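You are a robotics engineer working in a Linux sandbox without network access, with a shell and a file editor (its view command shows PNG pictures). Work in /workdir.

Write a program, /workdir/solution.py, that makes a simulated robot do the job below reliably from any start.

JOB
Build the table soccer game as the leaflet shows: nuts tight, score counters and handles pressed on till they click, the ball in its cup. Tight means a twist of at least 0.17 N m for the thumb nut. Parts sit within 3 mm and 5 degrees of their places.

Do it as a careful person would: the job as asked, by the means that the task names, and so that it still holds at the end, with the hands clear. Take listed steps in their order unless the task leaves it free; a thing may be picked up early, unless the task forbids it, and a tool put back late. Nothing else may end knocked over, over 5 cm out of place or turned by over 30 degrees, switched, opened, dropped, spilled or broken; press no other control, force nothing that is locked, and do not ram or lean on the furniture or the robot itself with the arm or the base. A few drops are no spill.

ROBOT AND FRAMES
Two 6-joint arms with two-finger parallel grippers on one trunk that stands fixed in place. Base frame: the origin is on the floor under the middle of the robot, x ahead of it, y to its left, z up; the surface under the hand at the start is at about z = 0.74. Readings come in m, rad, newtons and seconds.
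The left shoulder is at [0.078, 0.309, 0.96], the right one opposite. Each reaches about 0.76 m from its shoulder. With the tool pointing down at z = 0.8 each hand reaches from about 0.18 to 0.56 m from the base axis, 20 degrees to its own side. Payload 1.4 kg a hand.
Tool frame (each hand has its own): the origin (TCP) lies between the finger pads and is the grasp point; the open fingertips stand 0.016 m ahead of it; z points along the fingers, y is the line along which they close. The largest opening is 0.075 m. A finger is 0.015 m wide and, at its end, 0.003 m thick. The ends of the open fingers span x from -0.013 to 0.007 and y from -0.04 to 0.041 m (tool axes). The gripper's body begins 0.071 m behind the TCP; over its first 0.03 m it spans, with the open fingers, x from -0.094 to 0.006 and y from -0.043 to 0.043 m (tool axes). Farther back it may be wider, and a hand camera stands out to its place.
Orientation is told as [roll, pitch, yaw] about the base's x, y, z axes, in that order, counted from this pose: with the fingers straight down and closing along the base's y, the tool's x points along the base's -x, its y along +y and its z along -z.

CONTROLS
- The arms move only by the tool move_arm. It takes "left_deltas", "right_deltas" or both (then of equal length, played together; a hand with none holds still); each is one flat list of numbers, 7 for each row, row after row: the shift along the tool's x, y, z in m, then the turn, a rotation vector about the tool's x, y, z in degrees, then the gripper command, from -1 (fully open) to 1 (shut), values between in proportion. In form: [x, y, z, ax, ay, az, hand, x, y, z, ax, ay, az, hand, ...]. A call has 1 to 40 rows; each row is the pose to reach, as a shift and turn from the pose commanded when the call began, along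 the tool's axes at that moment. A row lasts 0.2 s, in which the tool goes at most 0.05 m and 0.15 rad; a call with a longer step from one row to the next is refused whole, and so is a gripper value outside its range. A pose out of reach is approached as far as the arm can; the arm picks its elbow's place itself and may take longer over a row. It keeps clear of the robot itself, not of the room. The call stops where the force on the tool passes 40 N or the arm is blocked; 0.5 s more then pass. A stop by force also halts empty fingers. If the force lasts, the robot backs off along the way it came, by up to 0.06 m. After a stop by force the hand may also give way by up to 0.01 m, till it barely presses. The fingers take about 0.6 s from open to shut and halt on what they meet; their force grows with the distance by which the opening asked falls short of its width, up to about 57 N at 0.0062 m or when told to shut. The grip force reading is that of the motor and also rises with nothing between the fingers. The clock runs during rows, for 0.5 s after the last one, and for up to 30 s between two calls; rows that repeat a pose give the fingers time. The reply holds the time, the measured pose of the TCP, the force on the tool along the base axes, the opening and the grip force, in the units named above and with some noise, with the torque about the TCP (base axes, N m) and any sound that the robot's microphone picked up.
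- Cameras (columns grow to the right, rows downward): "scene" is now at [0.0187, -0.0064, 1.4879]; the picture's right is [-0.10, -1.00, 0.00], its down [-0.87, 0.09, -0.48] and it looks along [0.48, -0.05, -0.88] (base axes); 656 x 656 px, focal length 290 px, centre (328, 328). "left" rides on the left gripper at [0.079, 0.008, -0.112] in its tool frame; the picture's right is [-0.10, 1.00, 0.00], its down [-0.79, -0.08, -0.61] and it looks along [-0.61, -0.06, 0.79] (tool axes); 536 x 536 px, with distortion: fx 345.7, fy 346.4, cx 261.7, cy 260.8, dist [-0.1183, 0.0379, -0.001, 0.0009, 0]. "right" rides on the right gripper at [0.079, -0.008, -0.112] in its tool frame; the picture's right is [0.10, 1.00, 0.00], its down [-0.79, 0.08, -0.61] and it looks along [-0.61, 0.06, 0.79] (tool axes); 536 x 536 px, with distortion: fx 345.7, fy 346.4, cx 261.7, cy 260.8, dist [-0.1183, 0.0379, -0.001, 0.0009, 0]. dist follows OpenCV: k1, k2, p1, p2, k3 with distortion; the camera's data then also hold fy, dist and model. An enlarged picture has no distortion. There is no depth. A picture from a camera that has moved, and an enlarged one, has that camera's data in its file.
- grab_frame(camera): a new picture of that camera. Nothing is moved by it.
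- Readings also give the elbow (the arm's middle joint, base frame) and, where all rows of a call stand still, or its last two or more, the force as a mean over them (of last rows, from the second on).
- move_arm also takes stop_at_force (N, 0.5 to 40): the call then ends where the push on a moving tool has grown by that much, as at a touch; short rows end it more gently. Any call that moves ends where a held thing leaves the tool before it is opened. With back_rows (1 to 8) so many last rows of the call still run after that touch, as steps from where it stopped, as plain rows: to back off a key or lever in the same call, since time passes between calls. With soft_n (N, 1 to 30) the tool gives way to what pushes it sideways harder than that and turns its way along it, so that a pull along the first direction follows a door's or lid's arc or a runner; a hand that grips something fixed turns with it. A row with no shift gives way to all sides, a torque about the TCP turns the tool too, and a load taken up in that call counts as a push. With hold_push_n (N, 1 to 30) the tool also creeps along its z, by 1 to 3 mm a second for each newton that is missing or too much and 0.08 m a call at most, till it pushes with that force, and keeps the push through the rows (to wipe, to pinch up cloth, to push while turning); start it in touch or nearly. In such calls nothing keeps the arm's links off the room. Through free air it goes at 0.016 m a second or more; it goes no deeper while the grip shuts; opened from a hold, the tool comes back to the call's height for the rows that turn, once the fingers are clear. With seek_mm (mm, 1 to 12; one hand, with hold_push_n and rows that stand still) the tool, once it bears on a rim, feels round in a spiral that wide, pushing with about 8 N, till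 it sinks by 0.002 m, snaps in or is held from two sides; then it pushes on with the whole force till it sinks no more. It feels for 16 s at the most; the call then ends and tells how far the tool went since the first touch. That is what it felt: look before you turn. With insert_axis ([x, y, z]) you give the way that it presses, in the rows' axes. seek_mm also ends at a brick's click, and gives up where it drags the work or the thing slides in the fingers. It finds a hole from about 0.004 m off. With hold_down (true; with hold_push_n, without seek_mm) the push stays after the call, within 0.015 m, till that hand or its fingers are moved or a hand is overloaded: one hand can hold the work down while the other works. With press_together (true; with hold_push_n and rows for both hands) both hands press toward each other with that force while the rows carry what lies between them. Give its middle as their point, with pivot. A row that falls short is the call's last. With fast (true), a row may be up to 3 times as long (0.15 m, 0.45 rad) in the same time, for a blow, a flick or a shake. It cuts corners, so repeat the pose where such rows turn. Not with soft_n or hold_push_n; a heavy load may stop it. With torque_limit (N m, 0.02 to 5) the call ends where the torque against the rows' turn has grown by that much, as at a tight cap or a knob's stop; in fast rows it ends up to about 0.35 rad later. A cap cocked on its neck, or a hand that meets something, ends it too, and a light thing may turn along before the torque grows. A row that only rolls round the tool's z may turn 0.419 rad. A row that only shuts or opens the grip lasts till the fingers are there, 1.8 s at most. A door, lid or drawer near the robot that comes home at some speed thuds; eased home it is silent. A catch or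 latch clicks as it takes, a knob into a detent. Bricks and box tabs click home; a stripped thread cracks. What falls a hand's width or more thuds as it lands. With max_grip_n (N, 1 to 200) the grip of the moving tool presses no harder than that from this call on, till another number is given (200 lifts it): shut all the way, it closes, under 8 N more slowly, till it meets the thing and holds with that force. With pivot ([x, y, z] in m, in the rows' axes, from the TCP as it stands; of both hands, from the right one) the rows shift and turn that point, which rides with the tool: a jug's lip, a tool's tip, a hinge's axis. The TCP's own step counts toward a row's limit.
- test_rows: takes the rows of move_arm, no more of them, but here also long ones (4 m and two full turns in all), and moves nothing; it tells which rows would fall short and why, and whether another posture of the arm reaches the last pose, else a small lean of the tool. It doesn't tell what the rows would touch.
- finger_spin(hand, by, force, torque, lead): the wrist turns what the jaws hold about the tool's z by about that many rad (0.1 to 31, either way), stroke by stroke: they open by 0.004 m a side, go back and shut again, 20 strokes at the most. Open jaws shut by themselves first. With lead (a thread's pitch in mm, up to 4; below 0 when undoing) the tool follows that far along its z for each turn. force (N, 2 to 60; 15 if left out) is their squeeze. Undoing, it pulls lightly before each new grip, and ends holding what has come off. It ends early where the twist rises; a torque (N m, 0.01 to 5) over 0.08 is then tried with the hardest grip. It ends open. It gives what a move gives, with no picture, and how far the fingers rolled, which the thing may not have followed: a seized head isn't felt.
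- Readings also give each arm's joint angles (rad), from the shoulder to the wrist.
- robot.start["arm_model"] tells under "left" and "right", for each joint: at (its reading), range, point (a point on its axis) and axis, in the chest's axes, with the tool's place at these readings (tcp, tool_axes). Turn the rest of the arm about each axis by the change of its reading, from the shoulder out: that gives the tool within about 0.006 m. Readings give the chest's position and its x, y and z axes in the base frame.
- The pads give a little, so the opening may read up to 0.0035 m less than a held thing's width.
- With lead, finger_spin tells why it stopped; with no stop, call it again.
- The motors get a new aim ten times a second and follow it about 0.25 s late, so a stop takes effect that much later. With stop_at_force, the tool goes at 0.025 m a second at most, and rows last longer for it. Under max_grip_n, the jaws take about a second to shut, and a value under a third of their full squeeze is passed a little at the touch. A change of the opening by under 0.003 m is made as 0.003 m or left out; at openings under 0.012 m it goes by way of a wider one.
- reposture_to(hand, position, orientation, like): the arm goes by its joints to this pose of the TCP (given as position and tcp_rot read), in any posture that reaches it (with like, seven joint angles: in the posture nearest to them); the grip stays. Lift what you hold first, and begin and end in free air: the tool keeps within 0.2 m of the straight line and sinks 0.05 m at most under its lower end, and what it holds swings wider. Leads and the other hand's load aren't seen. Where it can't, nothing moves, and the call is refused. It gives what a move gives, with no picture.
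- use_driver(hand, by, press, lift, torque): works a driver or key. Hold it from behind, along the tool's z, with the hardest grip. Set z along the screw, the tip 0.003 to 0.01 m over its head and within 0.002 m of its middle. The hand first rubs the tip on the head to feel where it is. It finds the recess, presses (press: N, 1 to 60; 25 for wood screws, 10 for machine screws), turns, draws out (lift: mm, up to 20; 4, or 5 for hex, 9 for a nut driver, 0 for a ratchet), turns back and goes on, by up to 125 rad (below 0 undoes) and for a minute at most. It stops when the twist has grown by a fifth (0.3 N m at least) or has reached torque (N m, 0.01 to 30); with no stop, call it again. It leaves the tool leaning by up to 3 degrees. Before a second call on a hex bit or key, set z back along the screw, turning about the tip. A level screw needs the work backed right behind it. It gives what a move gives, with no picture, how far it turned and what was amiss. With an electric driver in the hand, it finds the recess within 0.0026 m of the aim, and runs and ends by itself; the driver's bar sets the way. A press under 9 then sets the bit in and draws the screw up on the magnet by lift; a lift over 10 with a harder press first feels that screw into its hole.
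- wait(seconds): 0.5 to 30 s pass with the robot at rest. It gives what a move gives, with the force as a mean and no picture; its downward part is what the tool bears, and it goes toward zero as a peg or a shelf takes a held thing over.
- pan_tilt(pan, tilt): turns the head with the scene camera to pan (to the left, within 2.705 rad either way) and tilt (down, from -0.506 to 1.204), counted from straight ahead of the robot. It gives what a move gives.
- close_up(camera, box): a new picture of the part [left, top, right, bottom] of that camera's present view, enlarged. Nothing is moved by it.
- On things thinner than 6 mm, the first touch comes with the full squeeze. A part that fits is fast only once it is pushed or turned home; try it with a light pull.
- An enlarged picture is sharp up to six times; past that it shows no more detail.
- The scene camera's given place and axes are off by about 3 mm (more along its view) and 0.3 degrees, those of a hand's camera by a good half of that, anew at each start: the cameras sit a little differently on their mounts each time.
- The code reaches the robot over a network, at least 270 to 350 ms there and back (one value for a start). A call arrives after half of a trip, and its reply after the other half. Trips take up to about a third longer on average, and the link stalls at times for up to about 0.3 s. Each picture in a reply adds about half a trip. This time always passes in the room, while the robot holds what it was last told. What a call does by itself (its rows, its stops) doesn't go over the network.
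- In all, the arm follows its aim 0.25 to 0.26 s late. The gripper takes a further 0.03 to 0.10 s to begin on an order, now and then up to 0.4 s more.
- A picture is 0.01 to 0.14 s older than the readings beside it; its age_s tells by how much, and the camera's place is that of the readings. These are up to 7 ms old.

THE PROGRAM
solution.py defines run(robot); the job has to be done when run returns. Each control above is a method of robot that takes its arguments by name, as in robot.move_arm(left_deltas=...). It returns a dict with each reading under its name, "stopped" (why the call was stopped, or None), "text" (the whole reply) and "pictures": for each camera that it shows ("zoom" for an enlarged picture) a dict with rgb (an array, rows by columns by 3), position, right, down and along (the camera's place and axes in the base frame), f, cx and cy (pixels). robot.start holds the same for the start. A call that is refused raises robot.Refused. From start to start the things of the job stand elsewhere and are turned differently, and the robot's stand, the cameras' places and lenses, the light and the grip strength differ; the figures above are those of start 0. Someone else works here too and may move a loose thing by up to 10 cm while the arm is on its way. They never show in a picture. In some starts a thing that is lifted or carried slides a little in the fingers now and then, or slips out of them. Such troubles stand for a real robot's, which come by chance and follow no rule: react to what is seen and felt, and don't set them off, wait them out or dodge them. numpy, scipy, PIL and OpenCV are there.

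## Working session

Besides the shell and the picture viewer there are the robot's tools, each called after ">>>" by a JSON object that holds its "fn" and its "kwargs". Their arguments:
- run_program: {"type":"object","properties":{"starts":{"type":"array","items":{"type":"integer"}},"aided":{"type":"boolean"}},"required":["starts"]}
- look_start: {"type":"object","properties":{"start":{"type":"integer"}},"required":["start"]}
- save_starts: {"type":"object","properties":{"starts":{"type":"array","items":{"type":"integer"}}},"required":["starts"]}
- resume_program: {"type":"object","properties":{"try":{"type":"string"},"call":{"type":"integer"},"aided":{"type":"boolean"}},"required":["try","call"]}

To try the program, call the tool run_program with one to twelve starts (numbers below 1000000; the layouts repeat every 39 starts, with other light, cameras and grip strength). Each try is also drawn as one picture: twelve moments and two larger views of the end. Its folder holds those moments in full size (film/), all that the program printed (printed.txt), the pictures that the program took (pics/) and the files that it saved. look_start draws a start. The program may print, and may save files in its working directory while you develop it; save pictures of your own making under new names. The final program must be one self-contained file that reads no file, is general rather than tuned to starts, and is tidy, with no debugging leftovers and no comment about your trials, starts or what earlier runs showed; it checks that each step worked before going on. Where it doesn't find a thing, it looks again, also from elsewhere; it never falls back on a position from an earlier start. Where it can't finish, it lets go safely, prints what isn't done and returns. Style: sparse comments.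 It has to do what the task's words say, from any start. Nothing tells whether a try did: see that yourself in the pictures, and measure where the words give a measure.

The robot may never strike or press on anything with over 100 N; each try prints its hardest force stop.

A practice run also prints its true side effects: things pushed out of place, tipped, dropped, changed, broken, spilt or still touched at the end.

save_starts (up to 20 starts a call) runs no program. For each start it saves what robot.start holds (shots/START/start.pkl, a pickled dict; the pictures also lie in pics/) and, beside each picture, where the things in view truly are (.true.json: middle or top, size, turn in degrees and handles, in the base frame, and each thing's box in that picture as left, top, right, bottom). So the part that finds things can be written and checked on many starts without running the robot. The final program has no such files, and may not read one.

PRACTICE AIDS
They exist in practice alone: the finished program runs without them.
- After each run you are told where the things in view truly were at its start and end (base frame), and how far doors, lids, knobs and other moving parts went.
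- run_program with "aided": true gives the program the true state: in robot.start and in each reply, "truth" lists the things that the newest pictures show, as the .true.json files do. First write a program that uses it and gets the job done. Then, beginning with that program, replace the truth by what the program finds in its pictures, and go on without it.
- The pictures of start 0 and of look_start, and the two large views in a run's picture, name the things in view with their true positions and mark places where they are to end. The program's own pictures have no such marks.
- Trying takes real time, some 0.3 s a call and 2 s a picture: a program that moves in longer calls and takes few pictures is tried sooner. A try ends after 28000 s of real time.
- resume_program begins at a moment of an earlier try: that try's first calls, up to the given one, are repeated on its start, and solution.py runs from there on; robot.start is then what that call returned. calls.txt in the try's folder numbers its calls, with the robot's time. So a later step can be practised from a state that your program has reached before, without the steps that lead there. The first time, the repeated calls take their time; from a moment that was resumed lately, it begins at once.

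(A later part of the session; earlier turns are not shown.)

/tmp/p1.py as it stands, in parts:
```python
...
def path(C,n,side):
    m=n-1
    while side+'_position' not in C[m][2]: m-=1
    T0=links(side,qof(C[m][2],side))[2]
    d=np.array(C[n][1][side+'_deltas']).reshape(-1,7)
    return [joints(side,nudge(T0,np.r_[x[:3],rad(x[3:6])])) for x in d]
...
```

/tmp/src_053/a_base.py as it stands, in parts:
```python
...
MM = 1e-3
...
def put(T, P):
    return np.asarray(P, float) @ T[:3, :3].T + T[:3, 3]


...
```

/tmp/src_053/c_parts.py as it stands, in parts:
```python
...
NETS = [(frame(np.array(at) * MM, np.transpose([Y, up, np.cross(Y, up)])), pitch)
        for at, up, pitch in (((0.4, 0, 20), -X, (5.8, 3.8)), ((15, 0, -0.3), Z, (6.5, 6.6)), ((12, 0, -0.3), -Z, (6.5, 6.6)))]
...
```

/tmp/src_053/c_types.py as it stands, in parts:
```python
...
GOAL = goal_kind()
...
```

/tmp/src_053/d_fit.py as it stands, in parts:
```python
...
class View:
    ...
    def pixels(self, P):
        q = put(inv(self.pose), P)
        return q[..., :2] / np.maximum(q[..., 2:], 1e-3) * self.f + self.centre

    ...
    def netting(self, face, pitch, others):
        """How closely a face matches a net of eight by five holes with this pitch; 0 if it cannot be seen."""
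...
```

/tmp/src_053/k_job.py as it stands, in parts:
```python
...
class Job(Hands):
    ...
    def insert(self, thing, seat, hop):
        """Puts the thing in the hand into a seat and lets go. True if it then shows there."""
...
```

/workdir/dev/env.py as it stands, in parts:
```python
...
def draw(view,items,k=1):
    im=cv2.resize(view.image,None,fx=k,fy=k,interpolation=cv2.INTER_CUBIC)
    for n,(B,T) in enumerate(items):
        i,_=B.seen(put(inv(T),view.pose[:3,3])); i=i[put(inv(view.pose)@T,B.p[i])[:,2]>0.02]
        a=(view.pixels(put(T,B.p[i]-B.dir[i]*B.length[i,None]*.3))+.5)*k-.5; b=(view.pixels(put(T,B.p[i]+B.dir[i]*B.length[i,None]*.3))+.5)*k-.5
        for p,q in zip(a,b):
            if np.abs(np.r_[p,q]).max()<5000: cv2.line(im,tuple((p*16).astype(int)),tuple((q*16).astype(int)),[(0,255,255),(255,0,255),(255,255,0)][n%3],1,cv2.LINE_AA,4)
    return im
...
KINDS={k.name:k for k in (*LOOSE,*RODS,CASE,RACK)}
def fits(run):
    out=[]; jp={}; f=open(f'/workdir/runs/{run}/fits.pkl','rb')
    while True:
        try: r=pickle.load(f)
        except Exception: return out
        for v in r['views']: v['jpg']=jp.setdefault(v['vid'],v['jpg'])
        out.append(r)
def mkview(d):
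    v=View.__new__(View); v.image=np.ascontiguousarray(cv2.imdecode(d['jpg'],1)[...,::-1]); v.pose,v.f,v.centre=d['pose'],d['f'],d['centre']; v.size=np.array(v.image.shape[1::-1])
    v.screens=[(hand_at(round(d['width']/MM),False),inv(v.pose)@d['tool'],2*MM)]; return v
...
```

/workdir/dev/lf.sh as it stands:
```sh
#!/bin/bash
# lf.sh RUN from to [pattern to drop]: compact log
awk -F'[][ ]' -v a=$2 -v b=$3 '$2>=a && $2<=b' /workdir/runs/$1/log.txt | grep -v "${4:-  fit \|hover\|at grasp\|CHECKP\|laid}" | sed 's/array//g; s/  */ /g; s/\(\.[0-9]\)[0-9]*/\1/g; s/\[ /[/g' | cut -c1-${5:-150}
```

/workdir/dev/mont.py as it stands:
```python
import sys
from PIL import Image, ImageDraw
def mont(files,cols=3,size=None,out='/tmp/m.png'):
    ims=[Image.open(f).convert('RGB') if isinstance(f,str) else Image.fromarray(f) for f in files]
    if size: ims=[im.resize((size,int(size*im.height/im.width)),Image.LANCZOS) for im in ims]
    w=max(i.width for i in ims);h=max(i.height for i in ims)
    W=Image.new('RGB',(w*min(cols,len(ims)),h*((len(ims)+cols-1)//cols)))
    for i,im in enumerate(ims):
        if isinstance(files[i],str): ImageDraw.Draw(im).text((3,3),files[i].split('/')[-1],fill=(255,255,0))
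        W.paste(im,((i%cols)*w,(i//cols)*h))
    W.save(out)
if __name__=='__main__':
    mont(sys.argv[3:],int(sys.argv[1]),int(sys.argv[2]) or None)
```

```bash
cd /workdir; dev/lf.sh 053_start134 254 345 "hover\|CHECKP\|offer" | grep goal | head -40; cat /tmp/pn.py; python3 /tmp/pn.py 420 053_start134:256,258,266,268,325,327,330,332
```

```text
[254 613s] found goal [463.4 -317.1 760. ] 126 0.3
[256 622s] route goal 1 hops 2.4 right 12 checks [519.1 -156.4] tilts 7.0 7.0
[258 626s] fit goal [-0.0 -1.0 -0.0 -0.0 0.3 0.2] 0.3 = 0.3 0.4 75
[258 626s] fit goal [-0.0 -1.0 -0.1 0. 0.3 0.3 ] 0.3 = 0.3 0.4 75
[264 635s] found goal [464.1 -314.7 760. ] -53 0.4
[264 635s] route goal 1 hops 2.4 right 8 checks [519.1 -156.4] tilts 7.0 7.0
[266 646s] fit goal [1.4 -1.1 -0.4 0.5 0.0 -1.2] 0.8 = 0.4 1.5 92
[266 646s] face goal 1.0 None
[268 652s] fit goal [-0.5 0.7 -0.3 -0.6 -0.1 0.7] 0.0 = 0.2 0.0 62
[268 652s] fit goal [-0.5 0.7 -0.3 -0.6 -0.1 0.7] 0.0 = 0.2 0.0 62
[288 704s] fit goal [-13.5 -10.8 8.5 -0.0 5.7 14.0] 0.1 = 0.3 0.1 48
[288 704s] fit goal [-13.4 -10.1 8.5 -0.0 5.7 14.2 ] 0.1 = 0.3 0.0 48
[306 759s] fit goal [0.9 -1.0 0.2 -2.2 6.3 4.4] 0.1 = 0.3 0.1 88
[306 759s] fit goal [0.5 -1.0 0.2 -2.2 6.3 3.6 ] 0.0 = 0.3 0.0 84
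[328 833s] fit goal [1.9 0.5 0. 0.2 0.3 -0.5] 0.7 = 0.4 1.2 92
[328 833s] fit goal [1.9 0.4 -0. 0.2 0.3 -0.5] 0.7 = 0.4 1.2 92
[328 833s] found goal [463.9 -315.9 760. ] 128 0.3
[328 833s] route goal 1 hops 2.4 right 12 checks [519.1 -156.4] tilts 7.0 7.0
[330 838s] fit goal [-0.9 -0.5 -0.6 -0.4 -0.0 1.6] 0.2 = 0.1 0.2 38
[330 838s] fit goal [-1. -0.6 -0.7 -0.4 -0.0 1.6] 0.2 = 0.1 0.2 38
import sys; sys.path.insert(0,'/workdir/dev')
from env import *
ims=[]
for a in sys.argv[2:]:
    run,ns=a.split(':'); ns=list(map(int,ns.split(',')))
    T=tape('/workdir/runs/'+run); n=0
    for name,k,r in T[1:]:
        if isinstance(r,str): continue
        n+=1
        if n in ns and name=='close_up':
            im=np.array(Image.open(r['pictures']['zoom']['file']).convert('RGB')); im=np.uint8(255*(im/255.)**0.85)
            cv2.putText(im,f'{run[-3:]} {n}',(5,30),0,1,(255,255,0),2); ims.append(im)
mont(ims,4,int(sys.argv[1]))
```

View /tmp/m.png

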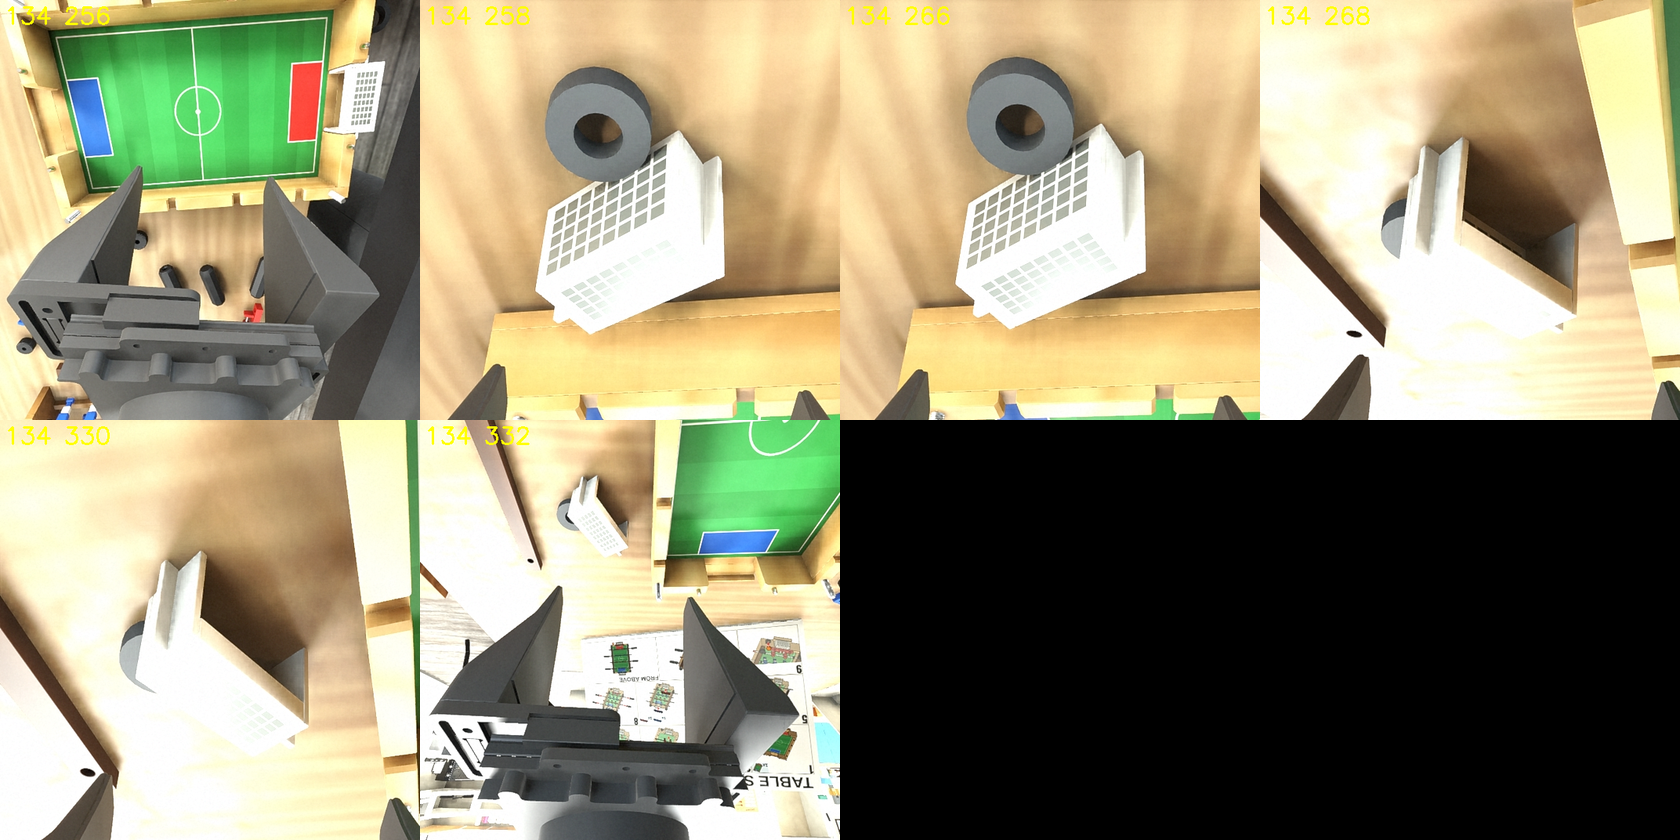

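```bash
cd /workdir; export OMP_NUM_THREADS=1; dev/lf.sh 053_start134 40 200 "hover\|CHECKP\|fit case\|at grasp" | cut -c1-110 | head -70; cat src/d_fit.py
```

```text
[61 132s] found ball [254.3 -348.4] 0 0.6
[61 132s] found thumb nut [605.7 191.7] 0 0.5
[61 132s] found thumb nut [432.1 -12.9] 0 0.5
[61 132s] found side rail [409.5 -412.8] 3 0.4
[61 132s] found red score counter [247.3 129.9] -3 0.4
[61 132s] found handle [457.0 81.8] 19 0.4
[61 132s] found side rail [412.0 236.9 ] 3 0.4
[61 132s] found thumb nut [534.2 34.1] 0 0.4
[61 132s] found goal [296.3 -43.4] -66 0.4
[61 132s] found handle [384.7 54.3] 24 0.3
[61 132s] found ring [474.4 -347.9] 0 0.3
[61 132s] found handle [259.0 30.7] 173 0.3
[61 132s] found handle [324.7 48.4] 25 0.3
[61 132s] found thumb nut [325.3 185.5] 0 0.3
[61 132s] found goal [379.3 -337.1] 39 0.2
[61 132s] found blue score counter [578.1 96.1] -17 0.1
[61 132s] route goal 1 hops 2.1 right 4 checks [287.4 -185.8] tilts 0.0 0.0
[61 132s] route goal 1 hops 2.0 right 4 checks [287.4 -185.8] tilts 0.0 0.0
[64 148s] fit goal [0.2 0.2 -0.1 -0.3 -1.6 -0.0] 0.5 = 0.3 0.8 95
[64 148s] fit goal [0.3 0.2 -0.1 -0.3 -1.6 -0.0] 0.5 = 0.3 0.8 95
[68 154s] offer goal [379.7 -336. 760. ] 40 0.3 0.1 False
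[76 174s] offer goal [379.7 -336. 760. ] 40 0.3 0.1 False
[90 209s] offer goal [379.7 -336. 760. ] 40 0.3 0.1 False
[94 228s] fit goal [-1.8 -1.5 0.5 0.0 -0.0 -0.0] 0.7 = 0.4 1.4 91
[94 228s] fit goal [-1.3 -1.3 0.6 0.0 -0.0 -0.0] 0.7 = 0.4 1.2 91
[94 228s] found goal [379.2 -338.3 760.5] 40 0.3
[94 228s] route goal 1 hops 2.1 right 4 checks [287.4 -185.8] tilts 0.0 0.0
[94 228s] route goal 1 hops 2.0 right 4 checks [287.4 -185.8] tilts 0.0 0.0
[96 234s] fit goal [0.5 0.6 0.3 0.5 0.7 -0.5] 0.9 = 0.5 1.5 71
[96 234s] face goal 1.0 None
[98 237s] fit goal [0.7 0.5 -0.6 0.0 -0.7 0.1] 0.5 = 0.4 0.5 59
[98 237s] fit goal [0.9 0.4 -0.5 -0.0 -0.6 0.2 ] 0.5 = 0.4 0.5 58
[102 244s] offer goal [296.3 -44.6 760. ] -66 0.5 0.2 False
[106 251s] fit goal [-0.5 1.8 -0.2 0.3 -0.4 -0.1 ] 0.9 = 0.6 1.5 120
[106 251s] fit goal [-0.2 1.6 -0.3 0.3 -0.4 -0.0] 0.9 = 0.5 1.5 120
[106 251s] found goal [297.7 -43.4 760. ] -66 0.5
[106 251s] route goal 1 hops 2.0 right 4 checks [287.4 -185.8] tilts 0.0 0.0
[106 251s] route goal 1 hops 2.2 right 8 checks [287.4 -185.8] tilts 7.0 7.0
[108 257s] fit goal [-1.8 1. 0.3 0.1 0.4 -0.1] 0.0 = 0.3 0.0 84
[108 257s] fit goal [-2.0 1.0 0.6 0.1 0.4 -0.1] 0.0 = 0.3 0.0 84
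[114 266s] offer goal [379.2 -337.5 760. ] 39 0.2 0.2 False
[118 278s] fit goal [-1.1 -0.7 -0.6 -0.0 -1.3 -0.4] 0.6 = 0.4 1 104
[118 278s] fit goal [-0.7 -0.4 -0.7 -0.0 -1.2 -0.5 ] 0.0 = 0.4 0.0 103
[118 278s] offer goal [379.4 -337.3 760. ] 39 0.2 0.0 False
[126 293s] offer goal [379.4 -337.3 760. ] 39 0.2 0.0 False
[126 293s] offer goal [379.2 -337.5 760. ] 39 0.2 0.0 False
[138 325s] offer goal [379.4 -337.3 760. ] 39 0.2 0.0 False
[138 325s] offer goal [379.2 -337.5 760. ] 39 0.2 0.0 False
[155 377s] offer goal [379.4 -337.3 760. ] 39 0.2 0.0 False
[155 377s] offer goal [379.2 -337.5 760. ] 39 0.2 0.0 False
[155 377s] offer goal [379.4 -337.3 760. ] 39 0.2 0.0 False
[160 414s] fit goal [-0.4 0.2 0.2 -0.4 0.1 0.3] 0.8 = 0.4 1.4 98
[160 414s] fit goal [-0.1 0.2 0.2 -0.4 0.1 0.3] 0.7 = 0.4 1.2 98
[160 414s] found goal [378.9 -337.4 760.2] 40 0.2
[160 414s] route goal 1 hops 2.2 right 8 checks [287.4 -185.8] tilts 7.0 7.0
[160 414s] route goal 1 hops 2.0 right 4 checks [287.4 -185.8] tilts 0.0 0.0
[162 420s] fit goal [-0.5 -0.9 -0.1 0.1 -1.0 -0.1] 0.7 = 0.5 1.1 93
[162 420s] face goal 1.0 None
[164 424s] fit goal [1.8 1.0 0.1 0.3 -0.2 -0.6 ] 0.7 = 0.4 1.0 44
[164 424s] face goal 1.0 None
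[167 435s] fit goal [0.2 -5.3 -0.5 -0.3 0.0 0.9] 0.8 = 0.5 1.5 123
[167 435s] face goal -1.0 False
[167 435s] route goal 1 hops 2.5 right 12 checks [287.4 -185.8] tilts 0.0 0.0
[167 435s] route goal 1 hops 2.0 right 4 checks [287.4 -185.8] tilts 0.0 0.0
[170 445s] fit goal [1.3 -4.1 0.2 -0.0 -0.7 -0.2] 0.9 = 0.6 1.5 97
[174 451s] fit goal [0.6 0.1 -0.2 0.0 -0.5 0.1] 0.9 = 0.6 1.5 106
[178 461s] width 29.4 30.0 [0.9 0.5 1.6 -0.1 0.1 -0.1]
[181 467s] fit goal [-0.0 0.0 0. 0.1 0.2 -0.1] 0.9 = 0.5 1.5 142
[184 472s] fit goal [-0.5 0.2 0.1 0.3 0.4 -1.2] 0.9 = 0.5 1.5 134
[184 472s] peck 0 sunk -1.2 track [-0.9 -0.0 -2.1] off [0.2 -0.0 45.1 0.2 0.0 -1.2]


# ---------------------------------------------------------------- fitting models to pictures

class View:
    """A picture without distortion, its camera's pose and what hides things in it.

    Its colours are scaled so that the table, seen between the known things, has one shade all over.
    """

    def __init__(self, picture, pose, screens, known, table, shade):
        self.f = picture["f"]
        self.centre = np.array([picture["cx"], picture["cy"]]) - 0.5
        self.size = np.array(picture["rgb"].shape[1::-1])
        self.pose = pose
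        self.screens = [(body, inv(pose) @ T, grow) for body, T, grow in screens]
        self.open = ~self.shadow(screens)
        image = cv2.GaussianBlur(picture["rgb"].astype(np.float32), (0, 0), 0.7)
        small, free = (cv2.resize(np.float32(a), None, fx=1 / 8, fy=1 / 8, interpolation=cv2.INTER_AREA)
                       for a in (image, self.open & ~self.shadow(known)))
        uv = np.dstack(np.meshgrid(*map(np.arange, free.shape[::-1]))) * 8 + 3.5
        likely = weight = (wood(small) * (free > 0.99) * table[cells(self.on_level(uv, TABLE))])[..., None]
        blur = min(0.005 * self.f / max(pose[2, 3] - TABLE, 0.1), 25)
        for _ in range(3):
            ground = cv2.GaussianBlur(small * weight, (0, 0), blur) + 0.005 * shade
            ground /= cv2.GaussianBlur(weight, (0, 0), blur)[..., None] + 0.005
            weight = likely * np.exp(-np.sum((np.log((small + 6) / (ground + 6)) / 0.2) ** 2, 2, keepdims=True))
        self.shade = np.float32((np.sum(small * weight, (0, 1)) + 2000 * shade) / (weight.sum() + 2000))
        self.image = np.uint8(np.clip(image * cv2.resize(WOOD / ground, tuple(self.size)) + 0.5, 0, 255))
        self.bare = bare(image, self.image)

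    def pixels(self, P):
        q = put(inv(self.pose), P)
        return q[..., :2] / np.maximum(q[..., 2:], 1e-3) * self.f + self.centre

    def rays(self, uv):
        d = (np.asarray(uv, float) - self.centre) / self.f
        return np.concatenate([d, np.ones_like(d[..., :1])], -1) @ self.pose[:3, :3].T

    def on_level(self, uv, z):
        d, eye = self.rays(uv), self.pose[:3, 3]
        return eye + d * ((z - eye[2]) / np.minimum(d[..., 2:], -1e-3))

    def shows(self, P, others=(), border=3):
        uv = self.pixels(P)
        ok = np.all((uv > border) & (uv < self.size - 1 - border), 1)
        for body, T, grow in [*((body, self.pose @ T, grow) for body, T, grow in self.screens), *others]:
            Ti = inv(T)
            if ok.any():
                ok[ok] = ~body.hides(put(Ti, P[ok]), put(Ti, self.pose[:3, 3]), grow)
        return ok

    def sample(self, uv):
        grid = np.float32(uv).reshape(len(uv), -1, 2)
        out = cv2.remap(self.image, grid, None, cv2.INTER_LINEAR, borderMode=cv2.BORDER_REPLICATE)
        return np.float32(out).reshape(uv.shape[:-1] + (-1,))

    def likeness(self, kind, T, others):
        """How well a thing's colour or net shows, about 1 if it does; and how much of the thing can be seen."""
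        P = put(T, kind.dots)
        shown = self.shows(P, others + [(kind.body, T, 0)] * (kind is CASE))
        nets = [self.netting(T @ face, pitch, [*others, (kind.body, T, 0)]) for face, pitch in NETS if kind is GOAL]
        if any(nets):
            return min(max(nets) / 0.7, 1.15) ** 3, shown.mean()
        colours = self.sample(self.pixels(P))[shown]
        tinted = np.maximum(kind.patches[0][0](colours), 0.6 * glare(colours))
        return min((tinted.sum() + 5) / (shown.sum() + 10) / 0.7, 1), shown.mean()

    def netting(self, face, pitch, others):
        """How closely a face matches a net of eight by five holes with this pitch; 0 if it cannot be seen."""
        eye, half = put(inv(face), self.pose[:3, 3]), 2.5 * pitch[1] + 4.5
        uv = np.dstack(np.meshgrid(np.arange(-31, 31.1, 0.5), np.arange(-half, half + 0.1, 0.5)))
        P = put(face, np.pad(uv.reshape(-1, 2), [(0, 0), (0, 1)]) * MM)
        if eye[2] < 0.3 * norm(eye) or self.shows(P[::7] + face[:3, 2] * 0.0005, others).mean() < 0.5:
            return 0.0
        grey = np.log(self.sample(self.pixels(P).reshape(uv.shape)).mean(2) + 8)
        holes = np.all((np.abs(uv) < np.multiply(pitch, (4, 2.5))) & (np.abs((uv / pitch + [0, 0.5]) % 1 - 0.5) < 0.41), 2)
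        pattern = cv2.GaussianBlur(np.float32(~holes), (0, 0), 0.6 + 2.2 * norm(eye) / self.f / MM)
        grey, pattern = (a - cv2.GaussianBlur(a, (0, 0), 5) for a in (grey, pattern))
        return max(cv2.matchTemplate(grey, pattern[5:-5, 5:-5], cv2.TM_CCOEFF_NORMED).max(), 0.01)

    def shadow(self, bodies):
        """Which pixels are covered by these bodies, each grown by its margin."""
        mask = np.zeros(self.size[::-1], np.uint8)
        for body, T, grow in bodies:
            for solid in body.solids:
                q = put(inv(self.pose) @ T, solid.reshape(-1, 3))
                if q[:, 2].max() > 0.02:
                    uv = np.clip(q[:, :2] / np.maximum(q[:, 2:], 0.02) * self.f + self.centre, -3000, 3000)
                    hull = cv2.convexHull(np.int32(uv * 8))
                    cv2.fillConvexPoly(mask, hull, 1, shift=3)
                    if grow > 0:
                        width = 2 * grow * self.f / max(q[:, 2].mean(), 0.05)
                        cv2.polylines(mask, [hull], True, 1, int(width) + 1, shift=3)
        return mask > 0

    def from_above(self, values, level):
        """Pixel values laid out on the table's grid, as if they lay at this height."""
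        lens = np.array([[self.f, 0, self.centre[0]], [0, self.f, self.centre[1]], [0, 0, 1]])
        grid = np.array([[0, CELL, CORNER[0]], [CELL, 0, CORNER[1]], [0, 0, TABLE + level], [0, 0, 1]])
        H = lens @ inv(self.pose)[:3] @ grid
        return cv2.warpPerspective(np.float32(values), H, GRID[::-1], flags=cv2.INTER_LINEAR | cv2.WARP_INVERSE_MAP)

    def sharpness(self, P):
        """How well points on the table show: about 1 from straight above at 0.3 m, 0 if behind or far."""
        d = np.float32(P - self.pose[:3, 3])
        far = norm(d, axis=-1)
        return (d @ self.pose[:3, 2] > 0.03) * (d[..., 2] / far) ** 2 * (0.3 / np.maximum(far, 0.2)) ** 2 * (far < 0.65)


def edge_samples(view, body, T, others):
    """Visible edge samples: index, pixel, outward normal, outline flag, pixels per step of the body."""
    i, rim = body.seen(put(inv(T), view.pose[:3, 3]))
    ok = view.shows(put(T, body.p[i]), others)
    i, rim = i[ok], rim[ok]
    C = inv(view.pose) @ T
    q, d = put(C, body.p[i]), body.dir[i] @ C[:3, :3].T
    along = d[:, :2] - q[:, :2] / q[:, 2:] * d[:, 2:]
    n = unit(along)[:, ::-1] * [1, -1]
    g = np.c_[n, -np.sum(n * q[:, :2], 1) / q[:, 2]] * (view.f / q[:, 2:]) @ C[:3, :3]
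    side = np.where(np.sum(g * (body.n1[i] + body.n2[i]), 1) < 0, -1, 1)[:, None]
    n, g = n * side, g * side
    span = norm(along, axis=1) * body.length[i] * view.f / q[:, 2]
    uv = q[:, :2] / q[:, 2:] * view.f + view.centre
    return i, uv, n, rim, np.c_[g, np.cross(body.p[i], g)], np.minimum(span / 6, 1)


def edge_candidates(view, uv, n, stripe, rim, reach, tint, trust):
    """The likeliest edge places along each normal, and their strengths from 0 to 1."""
    s = np.arange(-reach - 4, reach + 5)
    grid = uv[:, None, None] + s[:, None, None] * n[:, None, None] + \
        np.array([-1.5, 0, 1.5])[:, None] * (n[:, ::-1] * [1, -1])[:, None, None]
    patch = view.sample(grid)
    line = patch.mean(2)
    across = norm(patch[:, 4:-4, 2] - patch[:, 4:-4, 0], axis=-1) / 1.5
    strength = norm(line[:, 5:-3] - line[:, 3:-5], axis=-1)
    if stripe.any():
        pale = line[stripe].min(2)
        strength[stripe] = 1.5 * (2 * pale[:, 4:-4] - pale[:, 7:-1] - pale[:, 1:-7]
                                  - np.abs(pale[:, 7:-1] - pale[:, 1:-7]) * 0.7)
    mid, before, after = strength[:, 1:-1], strength[:, :-2], strength[:, 2:]
    place = s[5:-5] + np.clip(0.5 * (before - after) / np.minimum(before + after - 2 * mid, -1e-3), -0.5, 0.5)
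    net = np.maximum(mid - across[:, 1:-1] - 5, 0) * ((mid >= before) & (mid > after))
    power = net / (net + 25)
    if tint is not None:
        own = tint(line)
        inner, outer = own[:, 3:-7], own[:, 7:-3]
        power *= np.where(rim[:, None], (trust + (1 - trust) * inner) * (1 - 0.7 * outer), 0.5 * np.maximum(inner, outer))
    best = np.argsort(-power, 1)[:, :5]
    return np.take_along_axis(place, best, 1), np.take_along_axis(power, best, 1)


class Fit:
    def __init__(self, pose, score=0.0, count=0.0, spread=None):
        self.pose, self.score, self.edges, self.count, self.shown = pose, score, score, count, 0.0
        self.spread = np.eye(6) if spread is None else spread


def loose(mm, degrees):
    """A covariance of shifts and turns about a body's own axes."""
    return np.diag(np.r_[np.ones(3) * mm * MM, rad(np.ones(3) * degrees)] ** 2 + 1e-12)


def fit(views, body, T0, spread, others=(), tint=None, trust=0.0, rounds=3):
    """The pose near T0 at which the body's edges best meet those in the pictures.

    With a tint, an outline that lacks it on its inner side counts only by the share given as trust.
    """
    root = np.linalg.cholesky(spread + 1e-14 * np.eye(6))
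    rng = np.random.default_rng(1)
    z = np.zeros(6)
    for k in range(rounds):
        T, found = nudge(T0, root @ z), []
        for view in views:
            i, uv, n, rim, J, weight = edge_samples(view, body, T, others)
            if len(i) < 6:
                continue
            J = J @ root
            reach = int(np.clip(2.5 * np.percentile(norm(J, axis=1), 80) + 3, 6, 48)) if k == 0 else 7
            weight = weight * np.where(body.kind[i] == 2, 2, 1)
            found.append((J, weight, *edge_candidates(view, uv, n, body.kind[i] == 2, rim, reach, tint, trust)))
        if not found:
            return Fit(T0, spread=spread)
        J, weight, place, power = (np.concatenate(a) for a in zip(*found))
        place = place + (J @ z)[:, None]

        def match(zs, blur):
            d = place - (zs @ J.T)[..., None]
            return power * np.exp(-0.5 * (d / blur) ** 2), d

        def merit(zs, blur):
            return match(zs, blur)[0].max(-1) @ weight - 0.5 * np.sum(zs ** 2, -1)

        def settle(z, blurs):
            for blur in blurs:
                like, d = match(z, blur)
                like = like / (like.sum(1, keepdims=True) + 0.15) * (weight * 0.5 / blur ** 2)[:, None]
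                H = J.T @ (J * like.sum(1)[:, None]) + np.eye(6)
                z = z + np.linalg.solve(H, J.T @ np.sum(like * d, 1) - z)
            return z, H

        if k == 0:
            wide = np.clip(np.median(norm(J, axis=1)) / 3, 1.5, 5)
            zs = np.r_[[z], rng.normal(size=(250, 6)) * 1.1]
            zs = np.r_[[z], zs[np.argsort(-merit(zs, wide))[:5]]]
            zs = np.array([settle(s, np.geomspace(wide, 1, 9))[0] for s in zs])
            z = zs[np.argmax(merit(zs, 1.2))]
        z, H = settle(z, (1.5, 1.0, 0.8, 0.7, 0.7))
    hit = np.minimum(match(z, 1.2)[0].max(1) / 0.4, 1)
    return Fit(nudge(T0, root @ z), hit @ weight / weight.sum(), hit @ weight, root @ np.linalg.inv(H) @ root.T)
```

```bash
cd /workdir; export OMP_NUM_THREADS=1; cat > /tmp/h1.py <<'E'
import sys; sys.path.insert(0,'/workdir/dev')
from env import *
run,kind=sys.argv[1:3]; ns=list(map(int,sys.argv[3].split(',')))
F=fits(run); ims=[]
for n in ns:
    r=[r for r in F if r['kind']==kind and r['n']==n][0]; K=KINDS[kind]
    v=mkview(r['views'][0]); others=[(KINDS[k].body,T,2*MM) for k,T in r['others']]
    im=draw(v,[(K.body,r['pose'])],1); uv=v.pixels(put(r['pose'],K.body.corners)); c=uv.mean(0); h=max(np.ptp(uv,axis=0))*0.8
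    x0,y0=np.int32(np.maximum(c-h,0)); im=cv2.resize(np.ascontiguousarray(im[y0:y0+int(2*h),x0:x0+int(2*h)]),(400,400))
    nets=[round(v.netting(r['pose']@face,pitch,[*others,(K.body,r['pose'],0)]),2) for face,pitch in NETS] if K is GOAL else ''
    cv2.putText(im,f"{n} {nets}",(5,25),0,.7,(255,0,0),2); ims.append(im)
mont(ims,4,400)
E
python3 /tmp/h1.py 053_start134 goal 64,96,98,108,258,266,268,330; cat src/c_tints.py; grep -n "NETS" -A3 src/c_parts.py; grep -n "def goal_body" -A14 src/c_parts.py
```

```text
# ---------------------------------------------------------------- colours, each from 0 to 1

WOOD = np.float32([170, 141, 109])


def above(x, level, soft):
    return np.clip((x - level) / soft + 0.5, 0, 1)


def below(x, level, soft):
    return above(level, x, soft)


def ratios(c):
    r, g, b = np.moveaxis(np.float32(c) + 6, -1, 0)
    return np.log(r / g), np.log(g / b), np.maximum(np.maximum(r, g), b) - 6


def green(c):
    rg, gb, light = ratios(c)
    return below(rg, -0.2, 0.1) * above(gb, 0.1, 0.1) * above(light, 35, 10)


def red(c):
    rg, gb, light = ratios(c)
    return above(rg, 0.65, 0.2) * above(rg - 2 * gb, 0.2, 0.2) * above(light, 55, 20)


def blue(c):
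    rg, gb, light = ratios(c)
    return below(rg + gb, -0.4, 0.2) * below(gb, -0.2, 0.1) * above(light, 45, 20)


def dark(c):
    rg, gb, light = ratios(c)
    grey = below(np.abs(rg + gb), 0.3, 0.15) * below(np.abs(rg), 0.2, 0.1)
    return np.maximum(grey * below(light, 120, 30), below(light, 40, 16) * below(np.abs(rg), 0.3, 0.1))


def white(c):
    rg, gb, light = ratios(c)
    return above(light, 115, 40) * below(np.abs(rg + gb), 0.26, 0.12) * below(np.abs(rg), 0.17, 0.08)


def brown(c):
    rg, gb, light = ratios(c)
    return above(rg - gb, 0.03, 0.07) * above(rg, 0.18, 0.08) * below(rg, 0.7, 0.2) * below(light, 148, 24)


def orange(c):
    rg, gb, light = ratios(c)
    sunlit = above(gb - 2 * rg, 0.13, 0.12) * above(rg, 0, 0.06) * above(light, 168, 16)
    return np.maximum(above(gb, 0.82, 0.24) * above(rg, 0.2, 0.1) * above(light, 35, 15), sunlit)


def glare(c):
    rg, gb, light = ratios(c)
    return below(np.abs(rg + gb + 0.12), 0.3, 0.1) * below(np.abs(rg), 0.15, 0.08) * above(light, 90, 20)


def wood(c):
    rg, gb, light = ratios(c)
    hue = below(np.abs(rg - 0.17), 0.2, 0.05) * below(np.abs(gb - 0.24), 0.23, 0.05) * above(gb - rg, -0.06, 0.04)
    return hue * above(light, 85, 20)


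def bare(raw, levelled):
    (rg, gb, light), (raw_rg, raw_gb, raw_light) = ratios(levelled), ratios(raw)
    warm = raw_rg + raw_gb > np.interp(raw_light, (200, 235), (0.23, 0.08))
    return (np.abs(rg - 0.2) < 0.1) & (np.abs(gb - 0.28) < 0.15) & (light > 115) & warm & (raw_light > 90)


35:NETS = [(frame(np.array(at) * MM, np.transpose([Y, up, np.cross(Y, up)])), pitch)
36-        for at, up, pitch in (((0.4, 0, 20), -X, (5.8, 3.8)), ((15, 0, -0.3), Z, (6.5, 6.6)), ((12, 0, -0.3), -Z, (6.5, 6.6)))]
37-MEN = {2: (-28, 28), 3: (-46, 0, 46)}
38-
57:def goal_body():
58-    solids = [box(12, 15, -27.2, 27.2, 0, 40), box(-15, 12, -27.2, 27.2, 37, 40), box(-15, -12, -27.2, 27.2, 30, 37)]
59-    solids += mirrored([box(-15, 15, 27.2, 30, 0, 40), box(-2, 1.2, 30, 36, 0, 40)], 1)
60-    net = outline(*[(x, y, 40.2) for x, y in ((-9.6, 22.8), (9.6, 22.8), (9.6, -22.8), (-9.6, -22.8), (-9.6, 22.8))])
61-    return Body([s - [0, 0, 20] for s in solids], np.array(net) - [0, 0, 20], step=3)
62-
63-
64-def rod_solids(men):
65-    """The coloured solids and the others; the bare end points along y."""
66-    painted = [lathe([(-122, 4), (-113, 4)], axis=1, sides=12)]
67-    plain = [lathe([(-113, 3), (149.5, 3)], axis=1, sides=12)] + mirrored([lathe([(63, 6), (69, 6)], axis=1, sides=12)], 1)
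68-    for y in MEN[men]:
69-        painted += [box(-4.9, 4.9, y - 7.3, y + 7.3, -11.7, 6.9), sphere(5, (0, y, 13), 10),
70-                    box(-3.7, 3.7, y - 5.6, y + 5.6, -35.6, -30)]
71-        plain += [box(-3.8, 3.8, y - 5.5, y + 5.5, -30, -11.7)]
```

View /tmp/m.png

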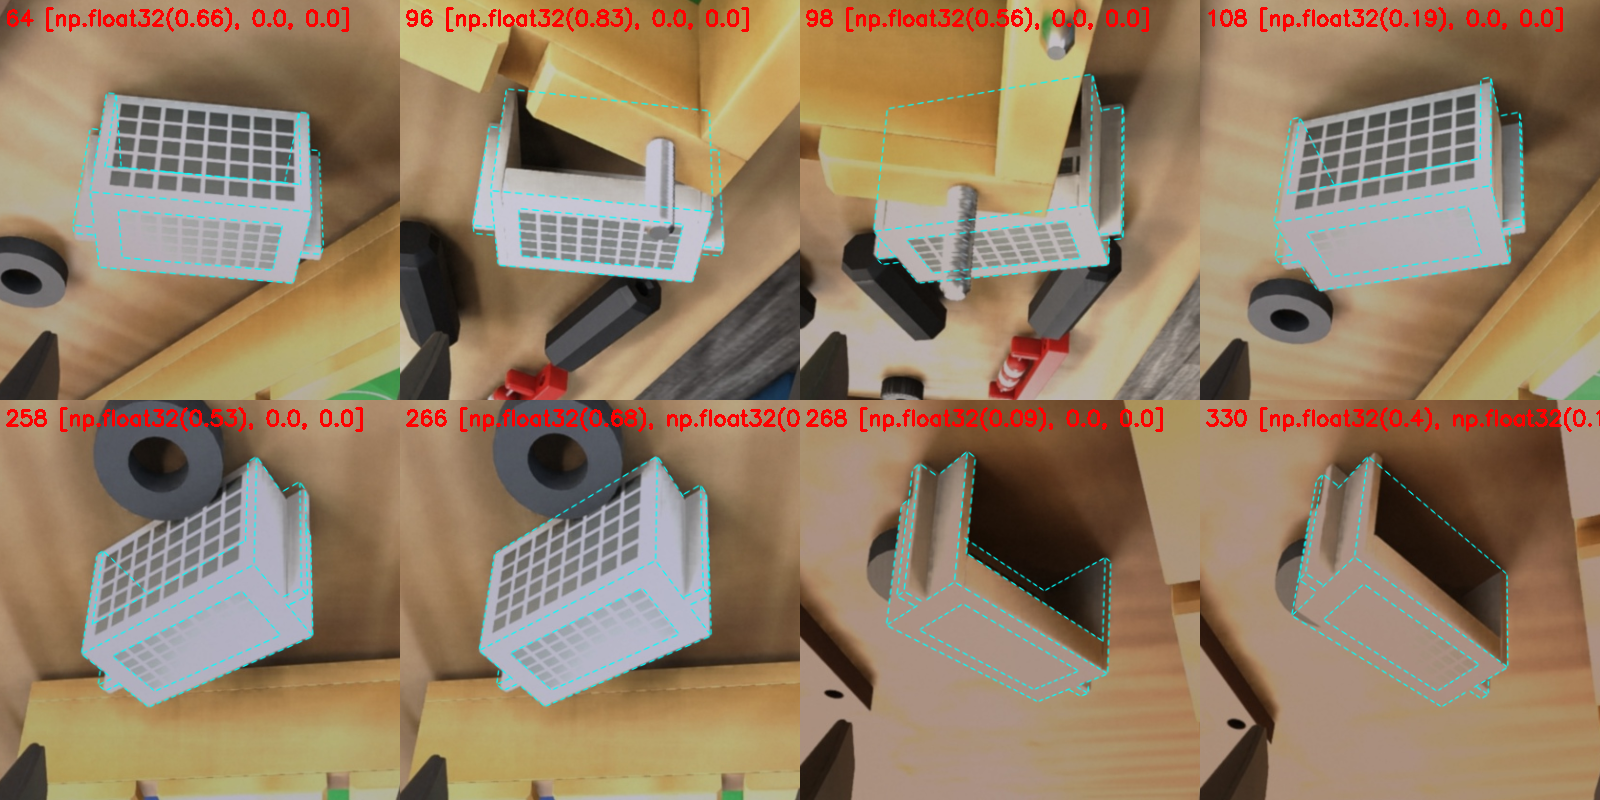

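```bash
cd /workdir; export OMP_NUM_THREADS=1; cat > /tmp/h2.py <<'E'
import sys; sys.path.insert(0,'/workdir/dev')
from env import *
# per run: the share of nearly clipped pixels in the hand cameras' pictures
rng=np.random.default_rng(0)
for d in sorted(glob.glob('/workdir/runs/05[23]_*')+glob.glob('/workdir/runs/04[789]_*')):
    P=sorted(glob.glob(d+'/pics/*_zoom.png'),key=lambda p:int(os.path.basename(p).split('_')[0]))[:28]
    if len(P)<28: continue
    out=[]
    for grp in (P[1:11:2],P[17:27:2]):
        I=[cv2.GaussianBlur(np.array(Image.open(p).convert('RGB')),(0,0),.7)[::3,::3] for p in grp]
        m=np.concatenate([i.min(2).ravel() for i in I]); a=np.concatenate([i.reshape(-1,3) for i in I])
        out.append('%.3f %.3f top %s'%((m>235).mean(),(m>248).mean(),a[m>=np.percentile(m,99.9)].mean(0).round()))
    print(d[-12:],*out,sep=' | ')
E
python3 /tmp/h2.py
```

```text
/047_start57 | 0.031 0.016 top [255. 255. 255.] | 0.035 0.024 top [255. 255. 255.]
/047_start58 | 0.012 0.001 top [251. 250. 248.] | 0.030 0.009 top [254. 255. 255.]
/047_start61 | 0.082 0.065 top [255. 255. 255.] | 0.035 0.021 top [255. 255. 255.]
/047_start62 | 0.047 0.017 top [255. 255. 255.] | 0.000 0.000 top [231. 242. 249.]
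/048_start40 | 0.031 0.019 top [255. 255. 255.] | 0.046 0.032 top [255. 255. 255.]
/048_start44 | 0.060 0.031 top [255. 255. 255.] | 0.045 0.030 top [255. 255. 255.]
/048_start54 | 0.041 0.016 top [255. 255. 255.] | 0.014 0.003 top [255. 255. 252.]
/048_start55 | 0.026 0.012 top [255. 255. 255.] | 0.027 0.013 top [255. 255. 255.]
/048_start57 | 0.031 0.016 top [255. 255. 255.] | 0.035 0.024 top [255. 255. 255.]
/048_start58 | 0.012 0.001 top [251. 250. 248.] | 0.036 0.016 top [255. 255. 255.]
/048_start61 | 0.082 0.065 top [255. 255. 255.] | 0.035 0.021 top [255. 255. 255.]
/048_start62 | 0.048 0.019 top [255. 255. 255.] | 0.000 0.000 top [231. 242. 249.]
/048_start64 | 0.030 0.015 top [255. 255. 255.] | 0.023 0.009 top [254. 255. 255.]
/048_start65 | 0.032 0.014 top [255. 255. 255.] | 0.022 0.006 top [255. 255. 255.]
049_start100 | 0.069 0.035 top [255. 255. 255.] | 0.024 0.013 top [255. 255. 255.]
/049_start27 | 0.032 0.002 top [253. 254. 250.] | 0.018 0.010 top [255. 255. 255.]
/049_start28 | 0.041 0.016 top [255. 255. 255.] | 0.039 0.015 top [255. 255. 255.]
/049_start29 | 0.019 0.005 top [254. 255. 255.] | 0.019 0.005 top [254. 254. 252.]
/049_start30 | 0.004 0.000 top [250. 251. 248.] | 0.021 0.010 top [255. 255. 255.]
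/049_start31 | 0.037 0.025 top [255. 255. 255.] | 0.025 0.012 top [255. 255. 255.]
/049_start79 | 0.013 0.000 top [247. 249. 249.] | 0.097 0.071 top [255. 255. 255.]
/049_start80 | 0.027 0.011 top [255. 255. 255.] | 0.000 0.000 top [240. 226. 219.]
/049_start83 | 0.051 0.024 top [255. 255. 255.] | 0.032 0.019 top [255. 255. 255.]
/049_start96 | 0.010 0.000 top [243. 245. 245.] | 0.023 0.017 top [255. 255. 255.]
052_start121 | 0.006 0.000 top [242. 245. 242.] | 0.026 0.012 top [255. 255. 255.]
052_start122 | 0.083 0.066 top [255. 255. 255.] | 0.011 0.004 top [255. 255. 255.]
052_start123 | 0.023 0.002 top [253. 253. 251.] | 0.044 0.021 top [255. 255. 255.]
052_start124 | 0.000 0.000 top [229. 222. 218.] | 0.027 0.008 top [255. 255. 255.]
052_start125 | 0.033 0.009 top [255. 255. 255.] | 0.077 0.049 top [255. 255. 255.]
052_start126 | 0.087 0.052 top [255. 255. 255.] | 0.057 0.022 top [255. 255. 255.]
052_start127 | 0.012 0.002 top [253. 254. 251.] | 0.002 0.000 top [240. 247. 251.]
052_start128 | 0.021 0.006 top [255. 255. 255.] | 0.015 0.000 top [247. 249. 248.]
052_start129 | 0.053 0.036 top [255. 255. 255.] | 0.026 0.007 top [255. 255. 255.]
052_start130 | 0.022 0.008 top [255. 255. 255.] | 0.028 0.013 top [255. 255. 255.]
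053_start131 | 0.024 0.005 top [255. 255. 255.] | 0.050 0.020 top [255. 255. 255.]
053_start132 | 0.050 0.021 top [255. 255. 255.] | 0.042 0.024 top [255. 255. 255.]
053_start133 | 0.026 0.004 top [255. 255. 255.] | 0.016 0.003 top [254. 254. 252.]
053_start134 | 0.154 0.119 top [255. 255. 255.] | 0.044 0.022 top [255. 255. 255.]
053_start135 | 0.008 0.000 top [249. 244. 241.] | 0.008 0.000 top [246. 250. 250.]
053_start136 | 0.042 0.022 top [255. 255. 255.] | 0.020 0.007 top [255. 255. 255.]
053_start137 | 0.001 0.000 top [241. 238. 235.] | 0.028 0.009 top [255. 255. 254.]
053_start138 | 0.106 0.073 top [255. 255. 255.] | 0.044 0.019 top [255. 255. 255.]
053_start139 | 0.025 0.008 top [254. 255. 255.] | 0.047 0.028 top [255. 255. 255.]
053_start140 | 0.028 0.011 top [255. 255. 255.] | 0.035 0.025 top [255. 255. 255.]
```

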